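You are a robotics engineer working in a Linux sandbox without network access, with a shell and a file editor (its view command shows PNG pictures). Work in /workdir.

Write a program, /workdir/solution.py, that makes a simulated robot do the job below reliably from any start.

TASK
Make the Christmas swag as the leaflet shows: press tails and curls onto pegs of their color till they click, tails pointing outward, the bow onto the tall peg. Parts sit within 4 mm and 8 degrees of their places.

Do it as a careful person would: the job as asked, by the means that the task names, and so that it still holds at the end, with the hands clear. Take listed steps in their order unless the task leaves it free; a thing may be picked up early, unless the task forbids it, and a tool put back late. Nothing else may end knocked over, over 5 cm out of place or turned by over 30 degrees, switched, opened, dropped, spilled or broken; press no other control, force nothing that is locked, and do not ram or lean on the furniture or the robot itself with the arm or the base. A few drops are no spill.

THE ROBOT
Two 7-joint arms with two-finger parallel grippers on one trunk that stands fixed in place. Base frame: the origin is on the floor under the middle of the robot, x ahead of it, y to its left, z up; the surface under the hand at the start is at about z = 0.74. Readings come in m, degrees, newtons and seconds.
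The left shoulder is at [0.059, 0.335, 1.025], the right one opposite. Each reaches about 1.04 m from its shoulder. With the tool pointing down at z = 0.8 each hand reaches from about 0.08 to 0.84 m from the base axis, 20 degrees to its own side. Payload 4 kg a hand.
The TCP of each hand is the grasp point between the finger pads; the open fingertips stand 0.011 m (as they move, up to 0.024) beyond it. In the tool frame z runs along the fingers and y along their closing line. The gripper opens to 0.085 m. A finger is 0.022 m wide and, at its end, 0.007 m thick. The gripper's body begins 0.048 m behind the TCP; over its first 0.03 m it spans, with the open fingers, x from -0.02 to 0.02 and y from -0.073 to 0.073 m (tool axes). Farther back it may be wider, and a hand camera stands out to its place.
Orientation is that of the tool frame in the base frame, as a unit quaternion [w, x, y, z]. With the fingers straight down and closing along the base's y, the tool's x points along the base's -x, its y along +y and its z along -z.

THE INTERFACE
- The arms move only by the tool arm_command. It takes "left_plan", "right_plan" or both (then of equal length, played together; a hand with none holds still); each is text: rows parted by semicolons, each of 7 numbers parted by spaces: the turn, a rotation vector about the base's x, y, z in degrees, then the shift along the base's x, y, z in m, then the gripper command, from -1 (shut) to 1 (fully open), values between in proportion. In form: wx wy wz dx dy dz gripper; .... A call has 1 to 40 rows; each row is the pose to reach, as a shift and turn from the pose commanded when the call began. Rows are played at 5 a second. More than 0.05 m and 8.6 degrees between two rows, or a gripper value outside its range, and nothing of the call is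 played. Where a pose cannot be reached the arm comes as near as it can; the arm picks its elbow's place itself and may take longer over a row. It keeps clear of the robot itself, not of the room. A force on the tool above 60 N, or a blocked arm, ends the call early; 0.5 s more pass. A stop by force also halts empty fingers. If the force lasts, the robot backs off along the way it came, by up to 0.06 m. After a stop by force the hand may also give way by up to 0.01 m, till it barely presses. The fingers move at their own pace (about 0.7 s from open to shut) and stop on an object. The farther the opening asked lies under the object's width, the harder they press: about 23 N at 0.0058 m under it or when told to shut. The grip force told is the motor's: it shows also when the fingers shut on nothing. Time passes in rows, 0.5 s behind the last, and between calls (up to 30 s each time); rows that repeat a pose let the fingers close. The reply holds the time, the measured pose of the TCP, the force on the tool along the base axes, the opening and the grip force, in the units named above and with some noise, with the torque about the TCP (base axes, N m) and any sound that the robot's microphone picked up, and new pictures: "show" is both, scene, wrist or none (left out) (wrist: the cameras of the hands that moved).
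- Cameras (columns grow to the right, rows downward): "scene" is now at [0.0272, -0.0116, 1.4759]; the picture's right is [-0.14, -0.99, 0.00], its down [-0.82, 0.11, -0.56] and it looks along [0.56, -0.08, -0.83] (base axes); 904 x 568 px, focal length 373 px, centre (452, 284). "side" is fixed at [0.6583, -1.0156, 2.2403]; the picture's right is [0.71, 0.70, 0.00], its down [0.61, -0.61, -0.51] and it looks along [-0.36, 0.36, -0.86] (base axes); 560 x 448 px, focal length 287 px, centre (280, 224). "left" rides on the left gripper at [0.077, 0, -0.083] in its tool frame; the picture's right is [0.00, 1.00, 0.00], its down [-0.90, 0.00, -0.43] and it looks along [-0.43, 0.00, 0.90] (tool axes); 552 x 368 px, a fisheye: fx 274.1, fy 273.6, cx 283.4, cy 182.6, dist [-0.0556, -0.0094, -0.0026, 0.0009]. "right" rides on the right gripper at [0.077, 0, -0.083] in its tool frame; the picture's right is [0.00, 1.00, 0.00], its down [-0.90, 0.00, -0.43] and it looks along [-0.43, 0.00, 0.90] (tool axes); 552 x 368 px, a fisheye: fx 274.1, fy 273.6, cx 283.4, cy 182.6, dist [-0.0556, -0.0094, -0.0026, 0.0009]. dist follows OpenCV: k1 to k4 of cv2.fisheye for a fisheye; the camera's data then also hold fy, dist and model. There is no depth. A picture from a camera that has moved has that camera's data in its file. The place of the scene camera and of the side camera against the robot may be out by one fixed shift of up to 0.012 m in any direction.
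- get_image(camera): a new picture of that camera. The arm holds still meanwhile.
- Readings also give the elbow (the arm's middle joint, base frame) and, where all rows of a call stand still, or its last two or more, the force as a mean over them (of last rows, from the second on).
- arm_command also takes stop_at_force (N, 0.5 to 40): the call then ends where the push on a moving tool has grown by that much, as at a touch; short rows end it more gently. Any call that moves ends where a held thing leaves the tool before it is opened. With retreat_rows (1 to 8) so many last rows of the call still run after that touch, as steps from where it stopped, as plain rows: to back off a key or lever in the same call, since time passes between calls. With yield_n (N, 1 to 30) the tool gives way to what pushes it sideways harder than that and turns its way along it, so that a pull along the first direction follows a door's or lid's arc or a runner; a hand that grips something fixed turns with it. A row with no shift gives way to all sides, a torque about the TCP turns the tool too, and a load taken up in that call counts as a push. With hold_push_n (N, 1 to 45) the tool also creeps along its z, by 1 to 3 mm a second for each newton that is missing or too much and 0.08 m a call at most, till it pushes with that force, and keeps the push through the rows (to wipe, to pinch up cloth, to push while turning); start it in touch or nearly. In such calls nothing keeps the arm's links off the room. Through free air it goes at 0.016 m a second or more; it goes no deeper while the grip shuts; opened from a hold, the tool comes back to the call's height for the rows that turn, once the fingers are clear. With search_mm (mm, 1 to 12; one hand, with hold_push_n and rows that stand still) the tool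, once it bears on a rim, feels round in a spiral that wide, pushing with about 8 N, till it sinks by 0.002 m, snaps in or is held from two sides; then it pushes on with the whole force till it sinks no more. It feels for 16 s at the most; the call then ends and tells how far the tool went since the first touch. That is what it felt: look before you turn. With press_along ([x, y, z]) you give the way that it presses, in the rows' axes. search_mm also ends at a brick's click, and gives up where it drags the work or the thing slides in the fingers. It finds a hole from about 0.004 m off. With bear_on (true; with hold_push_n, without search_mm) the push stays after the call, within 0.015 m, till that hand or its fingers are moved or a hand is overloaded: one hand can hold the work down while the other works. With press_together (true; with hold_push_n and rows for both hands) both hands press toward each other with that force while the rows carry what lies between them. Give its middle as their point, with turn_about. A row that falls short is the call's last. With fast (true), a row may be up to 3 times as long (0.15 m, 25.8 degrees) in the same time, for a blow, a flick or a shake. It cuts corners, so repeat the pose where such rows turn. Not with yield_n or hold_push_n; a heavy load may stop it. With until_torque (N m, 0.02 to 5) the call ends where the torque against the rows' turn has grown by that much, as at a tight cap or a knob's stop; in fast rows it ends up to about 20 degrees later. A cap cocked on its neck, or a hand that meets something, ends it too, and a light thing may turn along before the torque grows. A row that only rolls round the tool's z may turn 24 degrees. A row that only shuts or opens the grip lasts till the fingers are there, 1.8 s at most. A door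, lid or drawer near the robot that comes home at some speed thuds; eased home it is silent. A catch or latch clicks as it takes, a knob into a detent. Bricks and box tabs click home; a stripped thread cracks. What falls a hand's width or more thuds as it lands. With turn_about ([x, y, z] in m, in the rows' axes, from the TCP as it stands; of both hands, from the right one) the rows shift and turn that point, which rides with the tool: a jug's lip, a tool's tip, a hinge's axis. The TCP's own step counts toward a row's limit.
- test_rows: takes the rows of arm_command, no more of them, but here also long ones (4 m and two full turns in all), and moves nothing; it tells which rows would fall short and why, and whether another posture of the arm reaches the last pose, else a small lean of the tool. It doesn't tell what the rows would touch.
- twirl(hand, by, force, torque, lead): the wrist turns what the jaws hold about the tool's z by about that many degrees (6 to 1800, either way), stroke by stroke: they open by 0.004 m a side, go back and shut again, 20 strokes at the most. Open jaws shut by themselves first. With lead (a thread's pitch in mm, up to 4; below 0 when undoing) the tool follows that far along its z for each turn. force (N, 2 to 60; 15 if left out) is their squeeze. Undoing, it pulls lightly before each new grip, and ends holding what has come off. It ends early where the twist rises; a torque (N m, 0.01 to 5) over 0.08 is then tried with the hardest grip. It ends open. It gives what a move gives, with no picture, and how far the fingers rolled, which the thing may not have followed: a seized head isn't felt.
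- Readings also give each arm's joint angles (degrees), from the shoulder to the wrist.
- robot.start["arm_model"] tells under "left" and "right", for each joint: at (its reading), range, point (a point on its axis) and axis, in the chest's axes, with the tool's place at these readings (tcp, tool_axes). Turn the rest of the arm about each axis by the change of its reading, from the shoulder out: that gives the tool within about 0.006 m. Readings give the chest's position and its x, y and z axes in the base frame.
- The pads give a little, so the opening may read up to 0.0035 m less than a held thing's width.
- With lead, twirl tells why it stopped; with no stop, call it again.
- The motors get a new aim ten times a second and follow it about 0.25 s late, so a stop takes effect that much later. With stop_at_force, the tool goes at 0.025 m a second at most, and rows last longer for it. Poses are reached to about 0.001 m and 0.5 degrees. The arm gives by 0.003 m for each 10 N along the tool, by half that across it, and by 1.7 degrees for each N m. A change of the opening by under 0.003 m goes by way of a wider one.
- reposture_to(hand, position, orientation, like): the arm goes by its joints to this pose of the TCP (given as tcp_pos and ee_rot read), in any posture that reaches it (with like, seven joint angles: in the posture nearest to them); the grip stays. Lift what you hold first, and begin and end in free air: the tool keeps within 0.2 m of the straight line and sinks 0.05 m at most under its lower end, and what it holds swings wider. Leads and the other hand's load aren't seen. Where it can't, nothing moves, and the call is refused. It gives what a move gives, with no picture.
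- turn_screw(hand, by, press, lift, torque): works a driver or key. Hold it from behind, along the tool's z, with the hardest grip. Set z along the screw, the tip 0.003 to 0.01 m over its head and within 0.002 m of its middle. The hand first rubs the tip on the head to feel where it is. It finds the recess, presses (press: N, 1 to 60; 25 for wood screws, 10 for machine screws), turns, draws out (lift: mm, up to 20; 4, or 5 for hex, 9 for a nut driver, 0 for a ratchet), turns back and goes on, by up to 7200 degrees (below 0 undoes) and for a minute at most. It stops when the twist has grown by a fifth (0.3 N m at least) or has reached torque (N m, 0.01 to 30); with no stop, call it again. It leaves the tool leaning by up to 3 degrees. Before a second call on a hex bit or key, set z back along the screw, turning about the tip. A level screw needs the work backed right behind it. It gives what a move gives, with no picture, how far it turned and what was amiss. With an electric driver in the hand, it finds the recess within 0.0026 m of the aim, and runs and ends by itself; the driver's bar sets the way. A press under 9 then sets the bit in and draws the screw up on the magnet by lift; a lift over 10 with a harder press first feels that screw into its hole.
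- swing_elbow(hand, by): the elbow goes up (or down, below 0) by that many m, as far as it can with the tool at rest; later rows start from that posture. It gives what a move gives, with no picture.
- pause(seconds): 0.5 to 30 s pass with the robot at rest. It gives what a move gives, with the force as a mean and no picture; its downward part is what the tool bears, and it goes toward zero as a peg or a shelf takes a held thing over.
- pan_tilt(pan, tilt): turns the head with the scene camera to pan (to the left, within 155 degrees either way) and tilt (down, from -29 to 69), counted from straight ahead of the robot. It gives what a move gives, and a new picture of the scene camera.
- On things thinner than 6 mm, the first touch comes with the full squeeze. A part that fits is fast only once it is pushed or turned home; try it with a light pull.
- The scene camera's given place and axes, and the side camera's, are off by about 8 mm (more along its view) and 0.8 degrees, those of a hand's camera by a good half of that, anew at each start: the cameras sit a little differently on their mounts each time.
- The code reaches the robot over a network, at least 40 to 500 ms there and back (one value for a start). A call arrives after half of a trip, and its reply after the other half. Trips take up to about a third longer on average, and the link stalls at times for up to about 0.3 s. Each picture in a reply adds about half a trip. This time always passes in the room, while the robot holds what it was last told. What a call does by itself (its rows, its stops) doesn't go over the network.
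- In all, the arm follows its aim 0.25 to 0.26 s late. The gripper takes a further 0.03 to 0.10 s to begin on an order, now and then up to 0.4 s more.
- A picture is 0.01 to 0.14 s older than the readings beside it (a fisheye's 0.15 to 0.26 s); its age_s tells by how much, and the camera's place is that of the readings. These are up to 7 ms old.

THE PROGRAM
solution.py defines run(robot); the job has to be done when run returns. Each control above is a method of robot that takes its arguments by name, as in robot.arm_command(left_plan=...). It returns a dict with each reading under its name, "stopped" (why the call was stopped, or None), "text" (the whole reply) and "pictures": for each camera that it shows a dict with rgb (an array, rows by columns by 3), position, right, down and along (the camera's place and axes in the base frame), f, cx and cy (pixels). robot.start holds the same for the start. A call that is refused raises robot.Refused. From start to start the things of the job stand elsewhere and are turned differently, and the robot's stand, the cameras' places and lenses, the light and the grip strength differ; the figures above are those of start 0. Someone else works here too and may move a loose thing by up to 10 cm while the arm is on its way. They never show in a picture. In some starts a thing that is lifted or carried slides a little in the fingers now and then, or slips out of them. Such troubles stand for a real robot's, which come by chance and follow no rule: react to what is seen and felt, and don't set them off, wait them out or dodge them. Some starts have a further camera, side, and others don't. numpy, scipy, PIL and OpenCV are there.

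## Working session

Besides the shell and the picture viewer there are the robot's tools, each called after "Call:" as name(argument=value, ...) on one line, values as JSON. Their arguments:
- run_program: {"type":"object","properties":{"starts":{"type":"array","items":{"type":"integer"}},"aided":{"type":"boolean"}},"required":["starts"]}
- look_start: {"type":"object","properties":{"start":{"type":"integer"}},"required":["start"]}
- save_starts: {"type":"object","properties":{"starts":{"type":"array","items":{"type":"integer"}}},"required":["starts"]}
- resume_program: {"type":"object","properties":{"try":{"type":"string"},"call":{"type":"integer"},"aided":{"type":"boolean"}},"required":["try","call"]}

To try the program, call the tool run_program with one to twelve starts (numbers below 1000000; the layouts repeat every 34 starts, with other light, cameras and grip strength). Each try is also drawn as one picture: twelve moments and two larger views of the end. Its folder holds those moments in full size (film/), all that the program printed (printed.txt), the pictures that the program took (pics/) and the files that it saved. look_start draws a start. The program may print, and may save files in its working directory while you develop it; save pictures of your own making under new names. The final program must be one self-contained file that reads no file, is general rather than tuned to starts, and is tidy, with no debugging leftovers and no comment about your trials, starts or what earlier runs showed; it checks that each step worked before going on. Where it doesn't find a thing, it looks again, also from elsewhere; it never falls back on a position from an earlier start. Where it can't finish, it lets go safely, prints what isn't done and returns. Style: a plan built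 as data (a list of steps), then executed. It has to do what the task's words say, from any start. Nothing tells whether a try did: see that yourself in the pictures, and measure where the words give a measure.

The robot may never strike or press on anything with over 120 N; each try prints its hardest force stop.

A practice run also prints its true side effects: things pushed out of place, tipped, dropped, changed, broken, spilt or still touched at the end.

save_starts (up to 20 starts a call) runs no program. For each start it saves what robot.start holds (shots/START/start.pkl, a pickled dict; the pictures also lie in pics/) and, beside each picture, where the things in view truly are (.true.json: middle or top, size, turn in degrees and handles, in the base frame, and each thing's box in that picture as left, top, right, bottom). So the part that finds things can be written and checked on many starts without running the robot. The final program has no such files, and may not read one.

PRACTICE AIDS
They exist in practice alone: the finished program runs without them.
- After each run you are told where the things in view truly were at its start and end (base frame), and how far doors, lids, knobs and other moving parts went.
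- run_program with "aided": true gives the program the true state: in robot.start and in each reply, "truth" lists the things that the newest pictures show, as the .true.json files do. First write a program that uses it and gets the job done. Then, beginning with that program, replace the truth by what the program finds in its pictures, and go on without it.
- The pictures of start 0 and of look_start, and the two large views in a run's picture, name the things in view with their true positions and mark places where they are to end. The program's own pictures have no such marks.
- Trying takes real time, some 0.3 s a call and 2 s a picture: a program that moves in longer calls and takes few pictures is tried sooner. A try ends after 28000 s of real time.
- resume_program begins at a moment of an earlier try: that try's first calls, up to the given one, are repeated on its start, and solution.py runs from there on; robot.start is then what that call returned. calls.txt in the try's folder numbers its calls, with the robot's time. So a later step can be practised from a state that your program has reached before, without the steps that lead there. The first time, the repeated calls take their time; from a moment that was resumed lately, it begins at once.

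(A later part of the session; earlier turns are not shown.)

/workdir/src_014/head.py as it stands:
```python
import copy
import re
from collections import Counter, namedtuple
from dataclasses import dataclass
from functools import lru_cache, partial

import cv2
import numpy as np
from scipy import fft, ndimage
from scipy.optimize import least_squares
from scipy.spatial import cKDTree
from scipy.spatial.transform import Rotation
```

```bash
cd /workdir; cat src/p5_job.py
```

```text
# ---------------------------------------------------------------- the job

# The looks from which a hand's camera is calibrated: place along the frame, twist of the hand, slant.
CALIBRATION_LOOKS = [(0.11, 120, 0), (-0.11, 120, 0), (0, 180, 35), (0, 240, 0), (0, 300, 35)]
# Where a part is tried, in m from where its peg was seen, until it clicks.
PECKS = [(0, 0)] + [(radius * np.cos(angle), radius * np.sin(angle)) for radius, count in ((0.0028, 6), (0.0055, 12))
                    for angle in np.linspace(0, 2 * np.pi, count, endpoint=False)]


class Job:
    def __init__(self, robot):
        self.robot = robot
        self.left, self.right = self.arms = Arm(robot, "left"), Arm(robot, "right")
        self.scene, self.active, self.head_error = None, self.left, np.eye(4)
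        self.lost_at, self.trouble, self.fumbles = None, None, 0

    # Moving and looking.

    def other(self, arm):
        return self.right if arm is self.left else self.left

    def move(self, arm, stance):
        """Take a hand to a stance by a free route. An arm that is in a fix starts anew from its easy posture."""
        terrain = self.scene.terrain()
        route = find_route(arm, stance, terrain)
        if route is None or not arm.roam(route, wary=True):
            self.rise(arm)
            arm.unwind()
            route = find_route(arm, stance, terrain)
            if route is None:
                raise Setback(f"no free way for the {arm.name} hand")
            arm.roam(route)

    def park(self, arm):
        if np.linalg.norm(arm.stance[:3] - arm.park[:3]) > 0.02:
            self.move(arm, arm.park)

    def travel(self, arm, stance):
        """Take a hand to a stance; the other arm makes room first."""
        self.park(self.other(arm))
        self.active = arm
        self.move(arm, arm.in_range(stance)[0])

    def hover(self, arm, pose):
        self.travel(arm, lifted(stances_of(pose), load_of(arm)))

    def rise(self, arm):
        arm.follow(line_through([arm.stance, *lifted(arm.stance, load_of(arm))], 0.025))

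    def picture(self, arm):
        return arm.picture().mounted(arm.mount, self.scene.table)

    def look_at(self, arm, point, radius, near=None, **options):
        near = self.twisted(arm, point, 180) if near is None else near
        self.travel(arm, find_viewpoint(arm, np.array(point), radius, self.scene.terrain(), near, **options))
        return self.picture(arm)

    def twisted(self, arm, point, twist):
        """The upright stance over a point with the hand twisted by so much."""
        stance = np.array([*point[:2], CARRY_Z, 0, 0, 0])
        stance[3] = arm.side * (twist - arm.twists(stance)[0])
        return stance

    # Getting to know the scene.

    def unwind(self, arm):
        arm.fingers(WIDEST)
        arm.unwind()

    def overview(self, pan):
        view = View(self.robot.pan_tilt(pan=pan, tilt=55)["pictures"]["scene"])
        view.given = self.head_error @ view.given
        return view.mounted(np.eye(4), self.scene.table if self.scene else np.array([[0.3, -0.5], [0.8, 0.5]]))

    def find_scene(self):
        for pan in (0, 15, -15):
            view = self.overview(pan)
            table = find_table([view], (0.05, 0.45), (-0.95, -0.45))
            view.mounted(np.eye(4), table)
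            (leaflet, leaflet_score), (frame, frame_score) = find_leaflet(view, table), find_frame(view, (), table)
            if min(leaflet_score, frame_score) > 0.5:
                self.scene = Scene(table, leaflet, frame)
                return
        raise Setback("the frame and the leaflet are not to be seen")

    def calibrate(self, arm):
        """Find how the hand's camera sits on its mount, from the pegs as several looks show them."""
        scene, views = self.scene, []
        for along, twist, slant in CALIBRATION_LOOKS:
            point = carry(scene.frame, (along, 0, DISC_Z))
            views.append(self.look_at(arm, point, 0.07, self.twisted(arm, point, twist), slant=slant))
        for first in (True, False):
            sights = []
            for view in views:
                if first:
                    scene.frame = settle((), scene.frame, [view], (0.008, 0.004))[0]
                sights += [(view, (peg.x, peg.y, DISC_Z), view.project(place + (0, 0, DISC_Z)))
                           for peg, place in scene.pegs_in(view).items() if place is not None]
            if len(sights) < 20:
                raise Setback("too few pegs in sight")
            arm.mount, scene.frame, error = fit_mount(sights, scene.frame)
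            for view in views:
                view.mounted(arm.mount, scene.table)
        if error > 0.7:
            raise Setback("the looks at the frame disagree")
        scene.learn_frame(views)

    def measure_table(self):
        """Place the table's edges exactly, with the right hand's camera."""
        scene, (front, right) = self.scene, self.scene.table[0]
        view = self.look_at(self.right, (front + 0.1, right + 0.12, TABLE_Z), 0.12, height=0.36)
        scene.table = find_table([view], (front - 0.04, front + 0.04), (right - 0.06, right + 0.06))
        scene.observe(view)

    def correct_head(self):
        """The head's camera misplaces the leaflet, and all else, as it did the frame."""
        scene = self.scene
        if apart(scene.frame, scene.first_frame) < 0.05:
            self.head_error = scene.frame @ np.linalg.inv(scene.first_frame)
            scene.leaflet = self.head_error @ scene.leaflet

    def measure_leaflet(self):
        scene = self.scene
        view = self.look_at(self.right, carry(scene.leaflet, (0.03, 0, 0.06)), 0.1, height=0.33, slant=40, bearing=180)
        pose, score, _ = settle("leaflet", scene.leaflet, [view], (0.012, 0.008, 0.004), margin=0.0)
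        if score > 0.5:
            scene.leaflet = pose

    # Keeping track of the frame and the loose parts.

    def check_frame(self, arm, view, focus=None):
        """Follow the frame in a picture. True if it is there, False if not, None if the picture cannot tell."""
        scene, before = self.scene, self.scene.frame
        view = view.without([carry(view.tool, arm.hold.bulk)]) if arm.hold else view
        found = scene.follow_frame(view, focus)
        if found is False:
            scene.frame = settle(scene.filled, before, [view], (0.012, 0.008, 0.004))[0]
            found = bool(scene.follow_frame(view, focus))
            scene.frame = scene.frame if found else before
        return found

    def seek_frame(self):
        """Find the frame anew with the head's camera, in case it has been moved."""
        scene = self.scene
        self.park(self.active)
        frame, score = find_frame(self.overview(0), scene.filled, scene.table)
        if score > 0.4 and max(apart(frame @ shift(x), scene.frame @ shift(x)) for x in (-0.2, 0.2)) > 0.025:
            scene.frame = frame
            scene.loose = [part for part in scene.loose if not any(part.overlaps(other) for other in scene.seated())]

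    def sight_peg(self, arm, peg):
        """Go and look at a free peg, and seek the frame if the peg is not where it was."""
        scene, before, near = self.scene, self.scene.seat(peg), arm.stance
        for slant in (0, 15, 25):
            view = self.look_at(arm, carry(scene.frame, (peg.x, peg.y, DISC_Z)), 0.02, near, slant=slant)
            if self.check_frame(arm, view, peg):
                if apart(before, scene.seat(peg)) > 0.015:
                    raise Setback("the frame has been moved")
                return
            self.seek_frame()
        self.lost_at = before[:3, 3]
        raise Setback(f"the {peg.colour} peg is not to be seen")

    def digest(self, arm, view):
        if self.check_frame(arm, view) is False:
            self.seek_frame()
        self.scene.observe(view)

    def identify(self, arm, names, point):
        """Look at a place from above and from three sides to find which part lies there, and how."""
        views = [self.look_at(arm, point, 0.07, height=0.27)]
        self.check_frame(arm, views[0])
        views += [self.look_at(arm, point, 0.07, arm.stance, slant=22, bearing=bearing) for bearing in (60, 180, 300)]
        self.scene.identify(names, point, views)

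    def arm_for(self, point):
        return self.active if point[1] * self.active.side > -0.1 else self.other(self.active)

    def search(self, point, height, oddity):
        """Look down on a place, and more closely at what is odder there than given, while parts are missing."""
        scene, arm = self.scene, self.arm_for(point)
        view = self.look_at(arm, (*point[:2], TABLE_Z), 0.12, height=height)
        self.digest(arm, view)
        for place in scene.oddities(view, oddity)[:2]:
            if scene.shortage():
                self.identify(arm, list(scene.shortage()), place)

    def take_stock(self):
        """Look over the table, first where something was lost, until all parts still needed are known."""
        scene = self.scene
        if self.lost_at is not None:
            place, self.lost_at = self.lost_at, None
            self.search(place, 0.34, 0.1)
        for columns, height, oddity in ((6, 0.34, np.inf), (7, 0.27, 0.14)):
            points = list(grid(np.linspace(*scene.table[:, 0] + (0.13, -0.13), 3),
                               np.linspace(*scene.table[:, 1] + (0.12, -0.12), columns)))
            point = self.active.tool[:2, 3]
            while points and scene.shortage():
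                point = points.pop(np.argmin([np.linalg.norm(other - point) + 0.3 * (self.arm_for(other) is not self.active)
                                              for other in points]))
                self.search(point, height, oddity)

    def examine(self, part, transfer):
        """Look at a part afresh, with the hand that will probably fetch it. Returns it as now seen, or None."""
        scene, arm, radius = self.scene, transfer.arm or self.arm_for(part.middle), part.kind.radius
        near = arm.in_range(stances_of(part.pose @ transfer.grip.pose))[0] if transfer.arm else None
        view = self.look_at(arm, part.middle, radius, near, height=max(0.24, 4 * radius))
        scene.loose.remove(part)
        self.digest(arm, view)
        seen = scene.successor(part)
        if seen and scene.stands_free(seen):
            view = scene.backed(view, [other for other in scene.loose if other is not seen])
            if seen.kind is CURL:
                turns = [seen.pose @ turn(z=angle) for angle in range(0, 180, 15)]
                seen.pose = max(turns, key=lambda pose: Template(seen.name, pose, view, 0.003).scores(pose[None])[0][0])
            seen.pose = settle(seen.name, seen.pose, [view], (0.002, 0.0012))[0]
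        elif seen or scene.shortage()[part.name]:
            scene.loose = [other for other in scene.loose if other is not seen]
            self.identify(arm, [part.name], (seen or part).middle)
            seen = scene.successor(seen or part)
        if not seen:
            self.lost_at = part.middle
        return seen

    # Choosing what to do.

    def picks(self, part, terrain):
        return [Access(arm, part.kind.grips, part.pose, terrain, True, 0.5 * (arm is not self.active))
                for arm in self.arms]

    def seats(self, peg):
        """The ways in which the arms can hold a part as it sits on the peg."""
        kind, terrain = self.scene.part_on(peg).kind, self.scene.terrain(peg)
        return [Access(arm, kind.grips, self.scene.seat(peg) @ turn(z=angle), terrain)
                for arm in self.arms for angle in kind.turns]

    def stopover(self, part, terrain, spots, rest, onward):
        """The best transfer of a part to lie in this rest at one of the spots. Onward prices the way on from there."""
        kind, picks, best = part.kind, self.picks(part, terrain), NO_TRANSFER
        usable = [pick.arm for pick in picks if np.isfinite(pick.check().costs).any()]
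        tilts = kind.rightings if tilt(part.pose) - tilt(rest) > 60 else (0,)
        releases = {angle: laid(kind, turn(y=angle) @ rest) for angle in tilts}
        for place in [spot @ turn(z=angle) for spot in spots for angle in range(0, 360, 45)]:
            first = best_transfer(picks, [Access(arm, kind.grips, place @ pose, terrain, surcharge=4 + angle / 12)
                                          for arm in usable for angle, pose in releases.items()])
            if first.cost < best.cost:
                total = first.cost + onward(Part(part.name, place @ releases[0]))
                best = first._replace(cost=total) if total < best.cost else best
            if best.cost < 9:
                break
        return best

    def choose(self, part, peg):
        """The next transfer of a part, and whether it leads to the peg.

        A part that cannot go there at once is put upright on a free spot; one that cannot be put upright
        from where it lies is first laid somewhere better.
        """
        scene, kind, fits = self.scene, part.kind, part.name == PART_FOR[peg.colour]
        terrain, seats = scene.terrain(part), self.seats(peg if fits else scene.peg_for(part))
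        spots = scene.free_spots(kind, terrain if scene.stands_free(part) else scene.terrain())

        def to_peg(part):
            return best_transfer(self.picks(part, terrain), seats)

        def upright(part, spots):
            return self.stopover(part, terrain, spots, kind.rests[0], lambda there: min(to_peg(there).cost, 12))

        ready = fits and scene.stands_free(part) and part not in scene.blockers(peg)
        best = direct = to_peg(part) if ready else NO_TRANSFER
        if best.cost > 8:
            best = min(best, upright(part, spots), key=cost_of)
        for rest in kind.rests[1:] if best.cost > 28 else ():
            best = min(best, self.stopover(part, terrain, spots[:8], rest,
                                           lambda there: upright(there, [shift(*there.middle[:2], TABLE_Z)]).cost),
                       key=cost_of)
        return best, best is direct

    def next_part(self, peg):
        """The part to handle next for this peg, with its likely transfer: what is in the way, else the easiest."""
        scene, name = self.scene, PART_FOR[peg.colour]
        if self.lost_at is not None or not scene.named(name):
            self.take_stock()
        if scene.blockers(peg):
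            return max(scene.blockers(peg), key=lambda part: part.middle[2]), NO_TRANSFER
        if not scene.named(name):
            raise Setback(f"no {name} is to be found")
        seats = self.seats(peg)
        if not best_transfer(seats, seats).arm:
            raise Setback("there is no room for the hand at the peg")
        options = [(part, best_transfer(self.picks(part, scene.terrain(part)), seats) if tilt(part.pose) < 20
                    else NO_TRANSFER) for part in scene.named(name)]
        return min(options, key=lambda option: option[1].cost)

    # Handling a part.

    def pick_up(self, part, transfer):
        scene, arm, grip = self.scene, transfer.arm, transfer.grip
        arm.asked, goal = grip.width + grip.spread, part.pose @ grip.pose
        arm.spoilt = np.vstack([arm.spoilt, arm.in_range(stances_of(goal))])
        self.hover(arm, goal)
        arm.straight(shift(z=0.04) @ goal)
        pose, score, share = settle(part.name, part.pose, [scene.backed(self.picture(arm))], (0.002,))
        if share > 0.5 and (score < 0.25 or scene.stands_free(part) and (score < 0.4 or apart(pose, part.pose) > 0.007)):
            raise Setback(f"the {part.name} has been moved")
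        self.fumbles += 1
        if not arm.straight(goal, 0.005, touch=6) and arm.tool[2, 3] > goal[2, 3] + 0.009:
            raise Setback(f"the fingers met something by the {part.name}")
        arm.fingers(0)
        if abs(arm.opening - grip.width) > 0.004:
            raise Setback(f"the fingers did not close on the {part.name} as they should")
        view = self.picture(arm)
        scene.loose.remove(part)
        arm.spoilt, self.fumbles = arm.spoilt[:-1], 0
        arm.hold = Hold(part.name, np.linalg.inv(view.tool) @ part.pose, arm.opening)
        arm.hold.learn(view)
        arm.straight(shift(z=0.02) @ arm.tool, 0.01)

    def put_aside(self, arm):
        """Set the held part down on a free spot: upright if may be, else as it lies at rest or as it is held."""
        hold, terrain = arm.hold, self.scene.terrain()
        kind, as_held = KINDS[hold.name], arm.tool @ hold.pose
        grip = Grip(np.linalg.inv(hold.pose), hold.width, 0, 0)
        attitudes = [(tilt(rest) / 12, rest) for rest in kind.rests + tipped(kind.rightings[1:], [0])]
        releases = [(cost, laid(kind, rest)) for cost, rest in attitudes + [(16, shift(*-as_held[:3, 3]) @ as_held)]]
        goals = [Access(arm, [grip], spot @ turn(z=angle) @ release, terrain, surcharge=cost + 3 * apart(spot, arm.tool))
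                 for spot in self.scene.free_spots(kind, terrain) for angle in range(0, 360, 45)
                 for cost, release in releases]
        self.set_down(arm, min((goal.check().cheapest() for goal in goals), key=cost_of).goal)

    def rescue(self, part):
        """Lift a part out of a tight place with any grip that the fingers may find room for."""
        terrain = self.scene.terrain(part)
        transfer = min((Access(arm, part.kind.grips + part.kind.rescues, part.pose, terrain, picking=True)
                        .check(daring=True).cheapest() for arm in self.arms), key=cost_of)
        if transfer.cost > 80:
            raise Setback(f"no way to fetch the {part.name}")
        self.pick_up(part, transfer)
        self.put_aside(transfer.arm)

    def make_room(self):
        """If the leaflet stands where a tail has to go, draw the frame a little away from it by one of its pins."""
        scene, pin = self.scene, next(peg for peg in PEGS if peg.colour == "tan")
        if not scene.crowding(0.004):
            return
        self.sight_peg(self.active, pin)
        slide, terrain = shift(-min(scene.crowding(0.008), 0.033)), scene.terrain(pin)
        place = shift(*scene.seat(pin)[:3, 3])
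        _, arm, grip, _ = best_transfer(*([Access(arm, PIN_GRIPS, pose, terrain, True) for arm in self.arms]
                                          for pose in (place, slide @ place)))
        if not arm:
            raise Setback("no way to grip the frame")
        arm.asked = grip.width + grip.spread
        self.hover(arm, place @ grip.pose)
        arm.straight(shift(z=0.03) @ place @ grip.pose)
        if not arm.straight(place @ grip.pose, 0.005, touch=6):
            raise Setback("the fingers met something by the frame's pin")
        arm.fingers(0)
        arm.straight(slide @ arm.tool, 0.004)
        scene.frame = slide @ scene.frame
        arm.fingers(grip.width + grip.spread)
        arm.straight(shift(z=0.035) @ arm.tool, 0.01)
        self.check_frame(arm, self.look_at(arm, scene.seat(pin)[:3, 3], 0.07, arm.stance))

    def let_go(self, arm):
        hold, arm.hold = arm.hold, None
        arm.fingers(hold.width + RELEASE)
        arm.straight(shift(z=0.035) @ arm.tool, 0.01)

    def set_down(self, arm, goal):
        hold = arm.hold
        self.hover(arm, goal @ np.linalg.inv(hold.pose))
        hold.follow(self.picture(arm))
        goal = goal @ np.linalg.inv(hold.pose)
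        arm.straight(shift(z=0.025) @ goal)
        arm.straight(shift(z=-0.012) @ goal, 0.002, touch=2.5)
        self.scene.loose.append(Part(hold.name, arm.tool @ hold.pose))
        self.let_go(arm)

    def press_on(self, arm, peg, seat):
        """Press the held part onto the peg, feeling round for the pin, until it clicks."""
        scene, hold = self.scene, arm.hold
        place, gripped = np.linalg.inv(scene.frame) @ seat, hold.pose

        def goal():
            return scene.frame @ place @ np.linalg.inv(hold.pose)

        def look():
            view = self.picture(arm)
            if not hold.follow(view) or angle_between(hold.pose[:3, 2], gripped[:3, 2]) > 18:
                raise Setback(f"the {hold.name} sits badly in the fingers")
            return self.check_frame(arm, view, peg)

        self.hover(arm, goal())
        if not look():
            self.sight_peg(arm, peg)
            self.hover(arm, goal())
        if not arm.straight(shift(z=PIN_LENGTH + 0.02) @ goal(), 0.005, touch=5):
            self.lost_at = seat[:3, 3]
            raise Setback(f"the {hold.name} met something above its peg")
        arm.heard = ""
        try:
            for dx, dy in PECKS:
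                look()
                aim = shift(dx, dy) @ goal()
                arm.straight(shift(z=PIN_LENGTH + 0.005) @ aim, 0.005, touch=6)
                arm.straight(shift(z=-0.005) @ aim, 0.002, touch=5)
                if "snap" not in arm.heard and arm.tool[2, 3] < aim[2, 3] + 0.6 * PIN_LENGTH:
                    arm.straight(shift(z=-0.008) @ arm.tool, 0.002, touch=15)
                if "snap" in arm.heard:
                    return
                arm.straight(shift(z=max(0.0, aim[2, 3] + PIN_LENGTH - arm.tool[2, 3]) + 0.006) @ arm.tool, 0.006)
        finally:
            if "snap" in arm.heard:
                scene.fill(peg)
                if arm.hold:
                    self.let_go(arm)
        self.lost_at = seat[:3, 3]
        raise Setback(f"the {hold.name} did not click")

    def mount(self, peg):
        """Handle one part after another until one has clicked onto the peg."""
        scene = self.scene
        for _ in range(10):
            if peg in scene.filled:
                return
            part = self.examine(*self.next_part(peg))
            if not part:
                continue
            transfer, direct = self.choose(part, peg) if self.fumbles < 2 else (NO_TRANSFER, False)
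            if not transfer.arm:
                self.rescue(part)
                continue
            self.pick_up(part, transfer)
            if direct:
                self.press_on(transfer.arm, peg, transfer.goal)
            else:
                self.set_down(transfer.arm, transfer.goal)
        if peg not in scene.filled:
            raise Setback("no part comes to a place from which it can be mounted")

    def regroup(self):
        """After a setback: get the hand out from between the parts, and put down what it holds."""
        arm = self.active
        if arm.hold is None and arm.asked == 0:
            self.lost_at = arm.tool[:3, 3]
            arm.fingers(arm.opening + 0.012)
        try:
            self.rise(arm)
        except Setback:
            arm.unwind()
        if arm.hold:
            self.put_aside(arm)

    def withdraw(self):
        self.park(self.active)

    def carry_out(self, step):
        """Try a step until it works, a few times at most. Returns what was wrong in the end, or None."""
        for _ in range(step.tries):
            try:
                if self.trouble and self.scene:
                    self.regroup()
                self.trouble = None
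                step.action(*step.arguments)
                break
            except (Setback, self.robot.Refused) as setback:
                self.trouble = str(setback)
                print(f"{step.what}: {self.trouble}")
        return self.trouble


Step = namedtuple("Step", "what action arguments tries vital")


def plan_for(job):
    """The steps of the job; the parts go on in the leaflet's order."""
    return [
        *[Step(f"raise the {arm.name} hand", job.unwind, (arm,), 2, True) for arm in job.arms],
        Step("find the table, the leaflet and the frame", job.find_scene, (), 2, True),
        *[Step(f"calibrate the {arm.name} camera", job.calibrate, (arm,), 3, True) for arm in job.arms],
        Step("correct the head's camera", job.correct_head, (), 1, False),
        Step("measure the leaflet", job.measure_leaflet, (), 2, False),
        Step("measure the table", job.measure_table, (), 2, False),
        Step("find the parts", job.take_stock, (), 3, False),
        Step("make room between the frame and the leaflet", job.make_room, (), 2, False),
        *[Step(f"press a {PART_FOR[peg.colour]} onto the {peg.colour} peg at {peg.x:+.3f}, {peg.y:+.3f}",
               job.mount, (peg,), 8, False) for peg in PEGS],
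        Step("clear the hands", job.withdraw, (), 2, False),
    ]


def run(robot):
    job = Job(robot)
    undone = []
    for step in plan_for(job):
        trouble = job.carry_out(step)
        if trouble:
            undone.append(f"{step.what} ({trouble})")
            if step.vital:
                break
    print("Not done: " + "; ".join(undone) if undone else "All parts clicked onto their pegs.")
```

```bash
cd /workdir; cat src/head.py src/p3_arms.py
```

```text
import copy
import re
from collections import Counter, namedtuple
from contextlib import suppress
from dataclasses import dataclass
from functools import lru_cache, partial

import cv2
import numpy as np
from scipy import fft, ndimage
from scipy.optimize import least_squares
from scipy.spatial import cKDTree
from scipy.spatial.transform import Rotation

# ---------------------------------------------------------------- the arms

DOWN = turn(y=180)
UPPER_ARM, FOREARM, WRIST, LINK_RADIUS = 0.421, 0.314, 0.31, 0.06
WIDEST = 0.085
PARKED_JOINTS = [0, 15, 0, 60, 0, 55, 0]


class Setback(Exception):
    """Something did not go as planned; the text says what."""


def poses_of(stances):
    """A stance is x, y, z, yaw, lean and roll. At zero angles the fingers point down."""
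    stances = np.atleast_2d(stances)
    poses = np.tile(np.eye(4), (len(stances), 1, 1))
    poses[:, :3, :3] = Rotation.from_euler("ZYX", stances[:, 3:], degrees=True).as_matrix()
    poses[:, :3, 3] = stances[:, :3]
    return poses @ DOWN


def stances_of(poses):
    poses = np.reshape(poses, (-1, 4, 4)) @ DOWN
    angles = (np.arctan2(poses[:, 1, 0], poses[:, 0, 0]), np.arcsin(np.clip(-poses[:, 2, 0], -1, 1)),
              np.arctan2(poses[:, 2, 1], poses[:, 2, 2]))
    return np.c_[poses[:, :3, 3], np.degrees(angles).T]


def line_through(stances, stride=0.04, swing=7.0):
    """Evenly spaced stances from the first one, which is left out, through all the others."""
    pieces = []
    for start, end in zip(stances, stances[1:]):
        count = max(np.linalg.norm((end - start)[:3]) / stride, np.linalg.norm((end - start)[3:]) / swing, 1)
        pieces.append(np.linspace(start, end, int(np.ceil(count)) + 1)[1:])
    return np.concatenate(pieces)


class Arm:
    """One arm: where it is, what it can reach and how it is moved."""

    def __init__(self, robot, name):
        self.robot, self.name = robot, name
        self.side = 1 if name == "left" else -1
        self.shoulder = np.add(robot.start["chest position"], robot.start["arm_model"][name]["point"][1])
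        self.read(robot.start)
        self.camera = np.linalg.inv(self.tool) @ View(robot.start["pictures"][name]).given
        self.mount = np.eye(4)
        self.asked, self.heard, self.hold = self.opening, "", None
        self.park = np.array([0.7, self.side * 0.38, 1.3, self.side * 180, 50, 0])
        self.spoilt = np.empty((0, 6))

    def read(self, reply, yaw=None):
        """Take in a reply. The hand's yaw is counted nearest to yaw, else as the last joint suggests."""
        w, x, y, z = reply[self.name + "_ee_rot"]
        self.tool = shift(*reply[self.name + "_tcp_pos"])
        self.tool[:3, :3] = Rotation.from_quat([x, y, z, w]).as_matrix()
        self.opening, self.joints = reply[self.name + "_grip_width"], reply[self.name + "_joint angles"]
        self.elbow = np.array(reply[self.name + "_elbow"])
        self.aim, self.stance = self.tool, stances_of(self.tool)[0]
        if yaw is None:
            yaw = self.stance[3] + self.side * (180 - self.joints[6] - self.twists(self.stance)[0])
        self.stance[3] = yaw + wrapped(self.stance[3] - yaw)

    # What the arm can do.

    def wrists(self, stances):
        poses = poses_of(stances)
        return poses[:, :3, 3] - WRIST * poses[:, :3, 2] - self.shoulder

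    def twists(self, stances):
        """How far the hand is turned against the arm; 180 degrees is the middle of its range."""
        wrists = self.wrists(stances)
        return self.side * (np.atleast_2d(stances)[:, 3] - np.degrees(np.arctan2(wrists[:, 1], wrists[:, 0])))

    def in_range(self, stances):
        """The same stances with their yaw counted within the wrist's range."""
        stances = np.array(stances, float, ndmin=2)
        stances[:, 3] += self.side * 360 * np.ceil((5 - self.twists(stances)) / 360)
        return stances

    def elbows(self, stances, swivel):
        """The elbow from the shoulder, when it is swung outward from its highest place by swivel degrees."""
        wrists = self.wrists(stances)
        reach = np.linalg.norm(wrists, axis=1, keepdims=True)
        along = wrists / reach
        outward = unit(self.side * np.cross([0, 0, 1], along))
        near = (UPPER_ARM ** 2 - FOREARM ** 2 + reach ** 2) / (2 * reach)
        swivel = np.radians(swivel).reshape(-1, 1)
        across = self.side * np.cross(along, outward) * np.cos(swivel) + outward * np.sin(swivel)
        return along * near + across * np.sqrt(np.maximum(UPPER_ARM ** 2 - near ** 2, 0))

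    def widest_elbows(self, stances):
        """The arm swings its elbow outward as the hand twists toward the low end of its range."""
        return self.shoulder + self.elbows(stances, np.interp(self.twists(stances), [20, 240], [50, 5]))

    def strain(self, stances, wall):
        """A cost for each stance, infinite where the arm cannot take it or its elbow might meet the wall.

        The elbow has to stay ahead of the shoulder: an upper arm that passes the upright winds up the shoulder.
        Likewise a hand that stands in line with the forearm, or above that line, tends to wind up the wrist.
        """
        wrists, twists, lean = self.wrists(stances), self.twists(stances), np.atleast_2d(stances)[:, 4]
        reach = np.linalg.norm(wrists, axis=1)
        elbows = self.elbows(stances, 0)
        fingers = poses_of(stances)[:, :3, 2]
        bend = angle_between(wrists - elbows, fingers)
        droop = (np.cross(unit(wrists - elbows), fingers) * unit(np.cross([0, 0, 1], wrists))).sum(1)
        ahead = (elbows[:, :2] * unit(wrists[:, :2])).sum(1)
        across = np.linalg.norm((wrists + (0, 2 * self.shoulder[1], 0))[:, :2], axis=1)
        cost = (np.interp(twists, [0, 40, 100, 260, 320, 365], [6, 1, 0, 0, 0.5, 5])
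                + np.interp(reach, [0.25, 0.29, 0.7, 0.727], [1.5, 0, 0, 1])
                + np.interp(ahead, [0.05, 0.11], [1.5, 0])
                + np.interp(droop, [-0.6, 0, 0.35], [3, 2, 0])
                + np.interp(lean, [-60, -20, 0, 20, 60], [8, 1.2, 0, 0.6, 4]))
        possible = ((reach > 0.252) & (reach < 0.727) & (bend < 110) & (ahead > 0.05) & (across > 0.26)
                    & (abs(twists - 183) < 182) & (abs(lean) < 66)
                    & (self.widest_elbows(stances)[:, 1] < wall - LINK_RADIUS - 0.015))
        return np.where(possible, cost, np.inf)

    @property
    def wound_up(self):
        """Whether the joints have left the posture that all this reckons with."""
        return abs(self.joints[4]) > 95 or self.joints[1] < -5 or abs(self.joints[6]) > 165

    # Moving it.

    def play(self, stances, **options):
        """Play stances as the rows of one call. True if they ran to their end, False at a touch."""
        poses = poses_of(stances)
        turns = Rotation.from_matrix(poses[:, :3, :3] @ self.aim[:3, :3].T).as_rotvec(degrees=True)
        rows = np.c_[turns, poses[:, :3, 3] - self.aim[:3, 3], np.full(len(poses), 2 * self.asked / WIDEST - 1)]
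        plan = "; ".join(" ".join(f"{value:.5f}" for value in row) for row in rows)
        self.reply = self.robot.arm_command(**{self.name + "_plan": plan}, **options)
        self.read(self.reply, (stances[0][3] + stances[-1][3]) / 2)
        self.heard += str(self.reply.get("heard", ""))
        stopped = self.reply["stopped"]
        if self.hold and ("left the tool" in str(stopped) or self.opening < 0.5 * self.hold.width):
            lost, self.hold = self.hold, None
            raise Setback(f"the {lost.name} slipped out of the fingers")
        if stopped and "as much as was asked" not in stopped:
            raise Setback(stopped)
        short = re.search(r"out of reach\D*(\d+)", self.reply["text"])
        if short and not stopped:
            self.aim = poses[min(int(short[1]), len(poses)) - 1]
            raise Setback(f"the {self.name} arm fell short")
        return not stopped

    def follow(self, stances):
        for first in range(0, len(stances), 12):
            self.play(stances[first:first + 12])
        return True

    def roam(self, stances, wary=False):
        """Follow a long way with an eye on the elbow. If wary, leave off and return False once the arm has wound up."""
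        for first in range(0, len(stances), 10):
            if wary and self.wound_up:
                return False
            if self.side > 0 and self.elbow[1] > self.widest_elbows(self.stance)[0, 1] + 0.02:
                self.raise_elbow()
            self.play(stances[first:first + 10])
        return True

    def straight(self, pose, stride=0.02, touch=None):
        """Go straight to a pose near by; with touch, only until the push has grown by that many N."""
        goal = stances_of(pose)[0]
        goal[3] = self.stance[3] + wrapped(goal[3] - self.stance[3])
        stances = line_through([self.stance, goal], stride)
        if touch is None:
            return self.follow(stances)
        return all(self.play(stances[first:first + 36], stop_at_force=touch) for first in range(0, len(stances), 36))

    def fingers(self, opening):
        self.asked = min(opening, WIDEST)
        self.play([self.stance] * 4)

    def hidden(self):
        return [box_points(box, 0.01) for box in hand_boxes(self.opening)]

    def outlook(self):
        """The hand's camera in tool axes, with the hand and its load masked."""
        view = View(self.robot.start["pictures"][self.name])
        view.pose = self.camera @ self.mount
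        return view.without(self.hidden() + ([self.hold.bulk] if self.hold else []))

    def picture(self):
        self.play([self.stance] * 2, show="wrist")
        view = View(self.reply["pictures"][self.name])
        view.tool = view.given @ np.linalg.inv(self.camera)
        view.hidden = [carry(view.tool, points) for points in self.hidden()]
        return view

    def raise_elbow(self):
        with suppress(self.robot.Refused):
            self.read(self.robot.swing_elbow(hand=self.name, by=0.15), self.stance[3])

    def unwind(self):
        """Go by the joints to the easy posture in which the arm waits, high over its side of the table."""
        pose = poses_of(self.park)[0]
        x, y, z, w = Rotation.from_matrix(pose[:3, :3]).as_quat().tolist()
        for attempt, place in enumerate([(0.5, 0.25, 1.08), (0.5, 0.1, 1.1), (0.6, 0.3, 1.15)]):
            yaw = self.side * 180 if attempt else self.stance[3]
            with suppress(Setback):
                self.roam(line_through([self.stance, np.r_[np.multiply(place, (1, self.side, 1)), yaw, 0, 0]]))
            with suppress(self.robot.Refused):
                return self.read(self.robot.reposture_to(hand=self.name, position=pose[:3, 3].tolist(),
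                                                         orientation=[w, x, y, z], like=PARKED_JOINTS))
            self.raise_elbow()
        raise Setback(f"the {self.name} arm does not find its easy posture")
```

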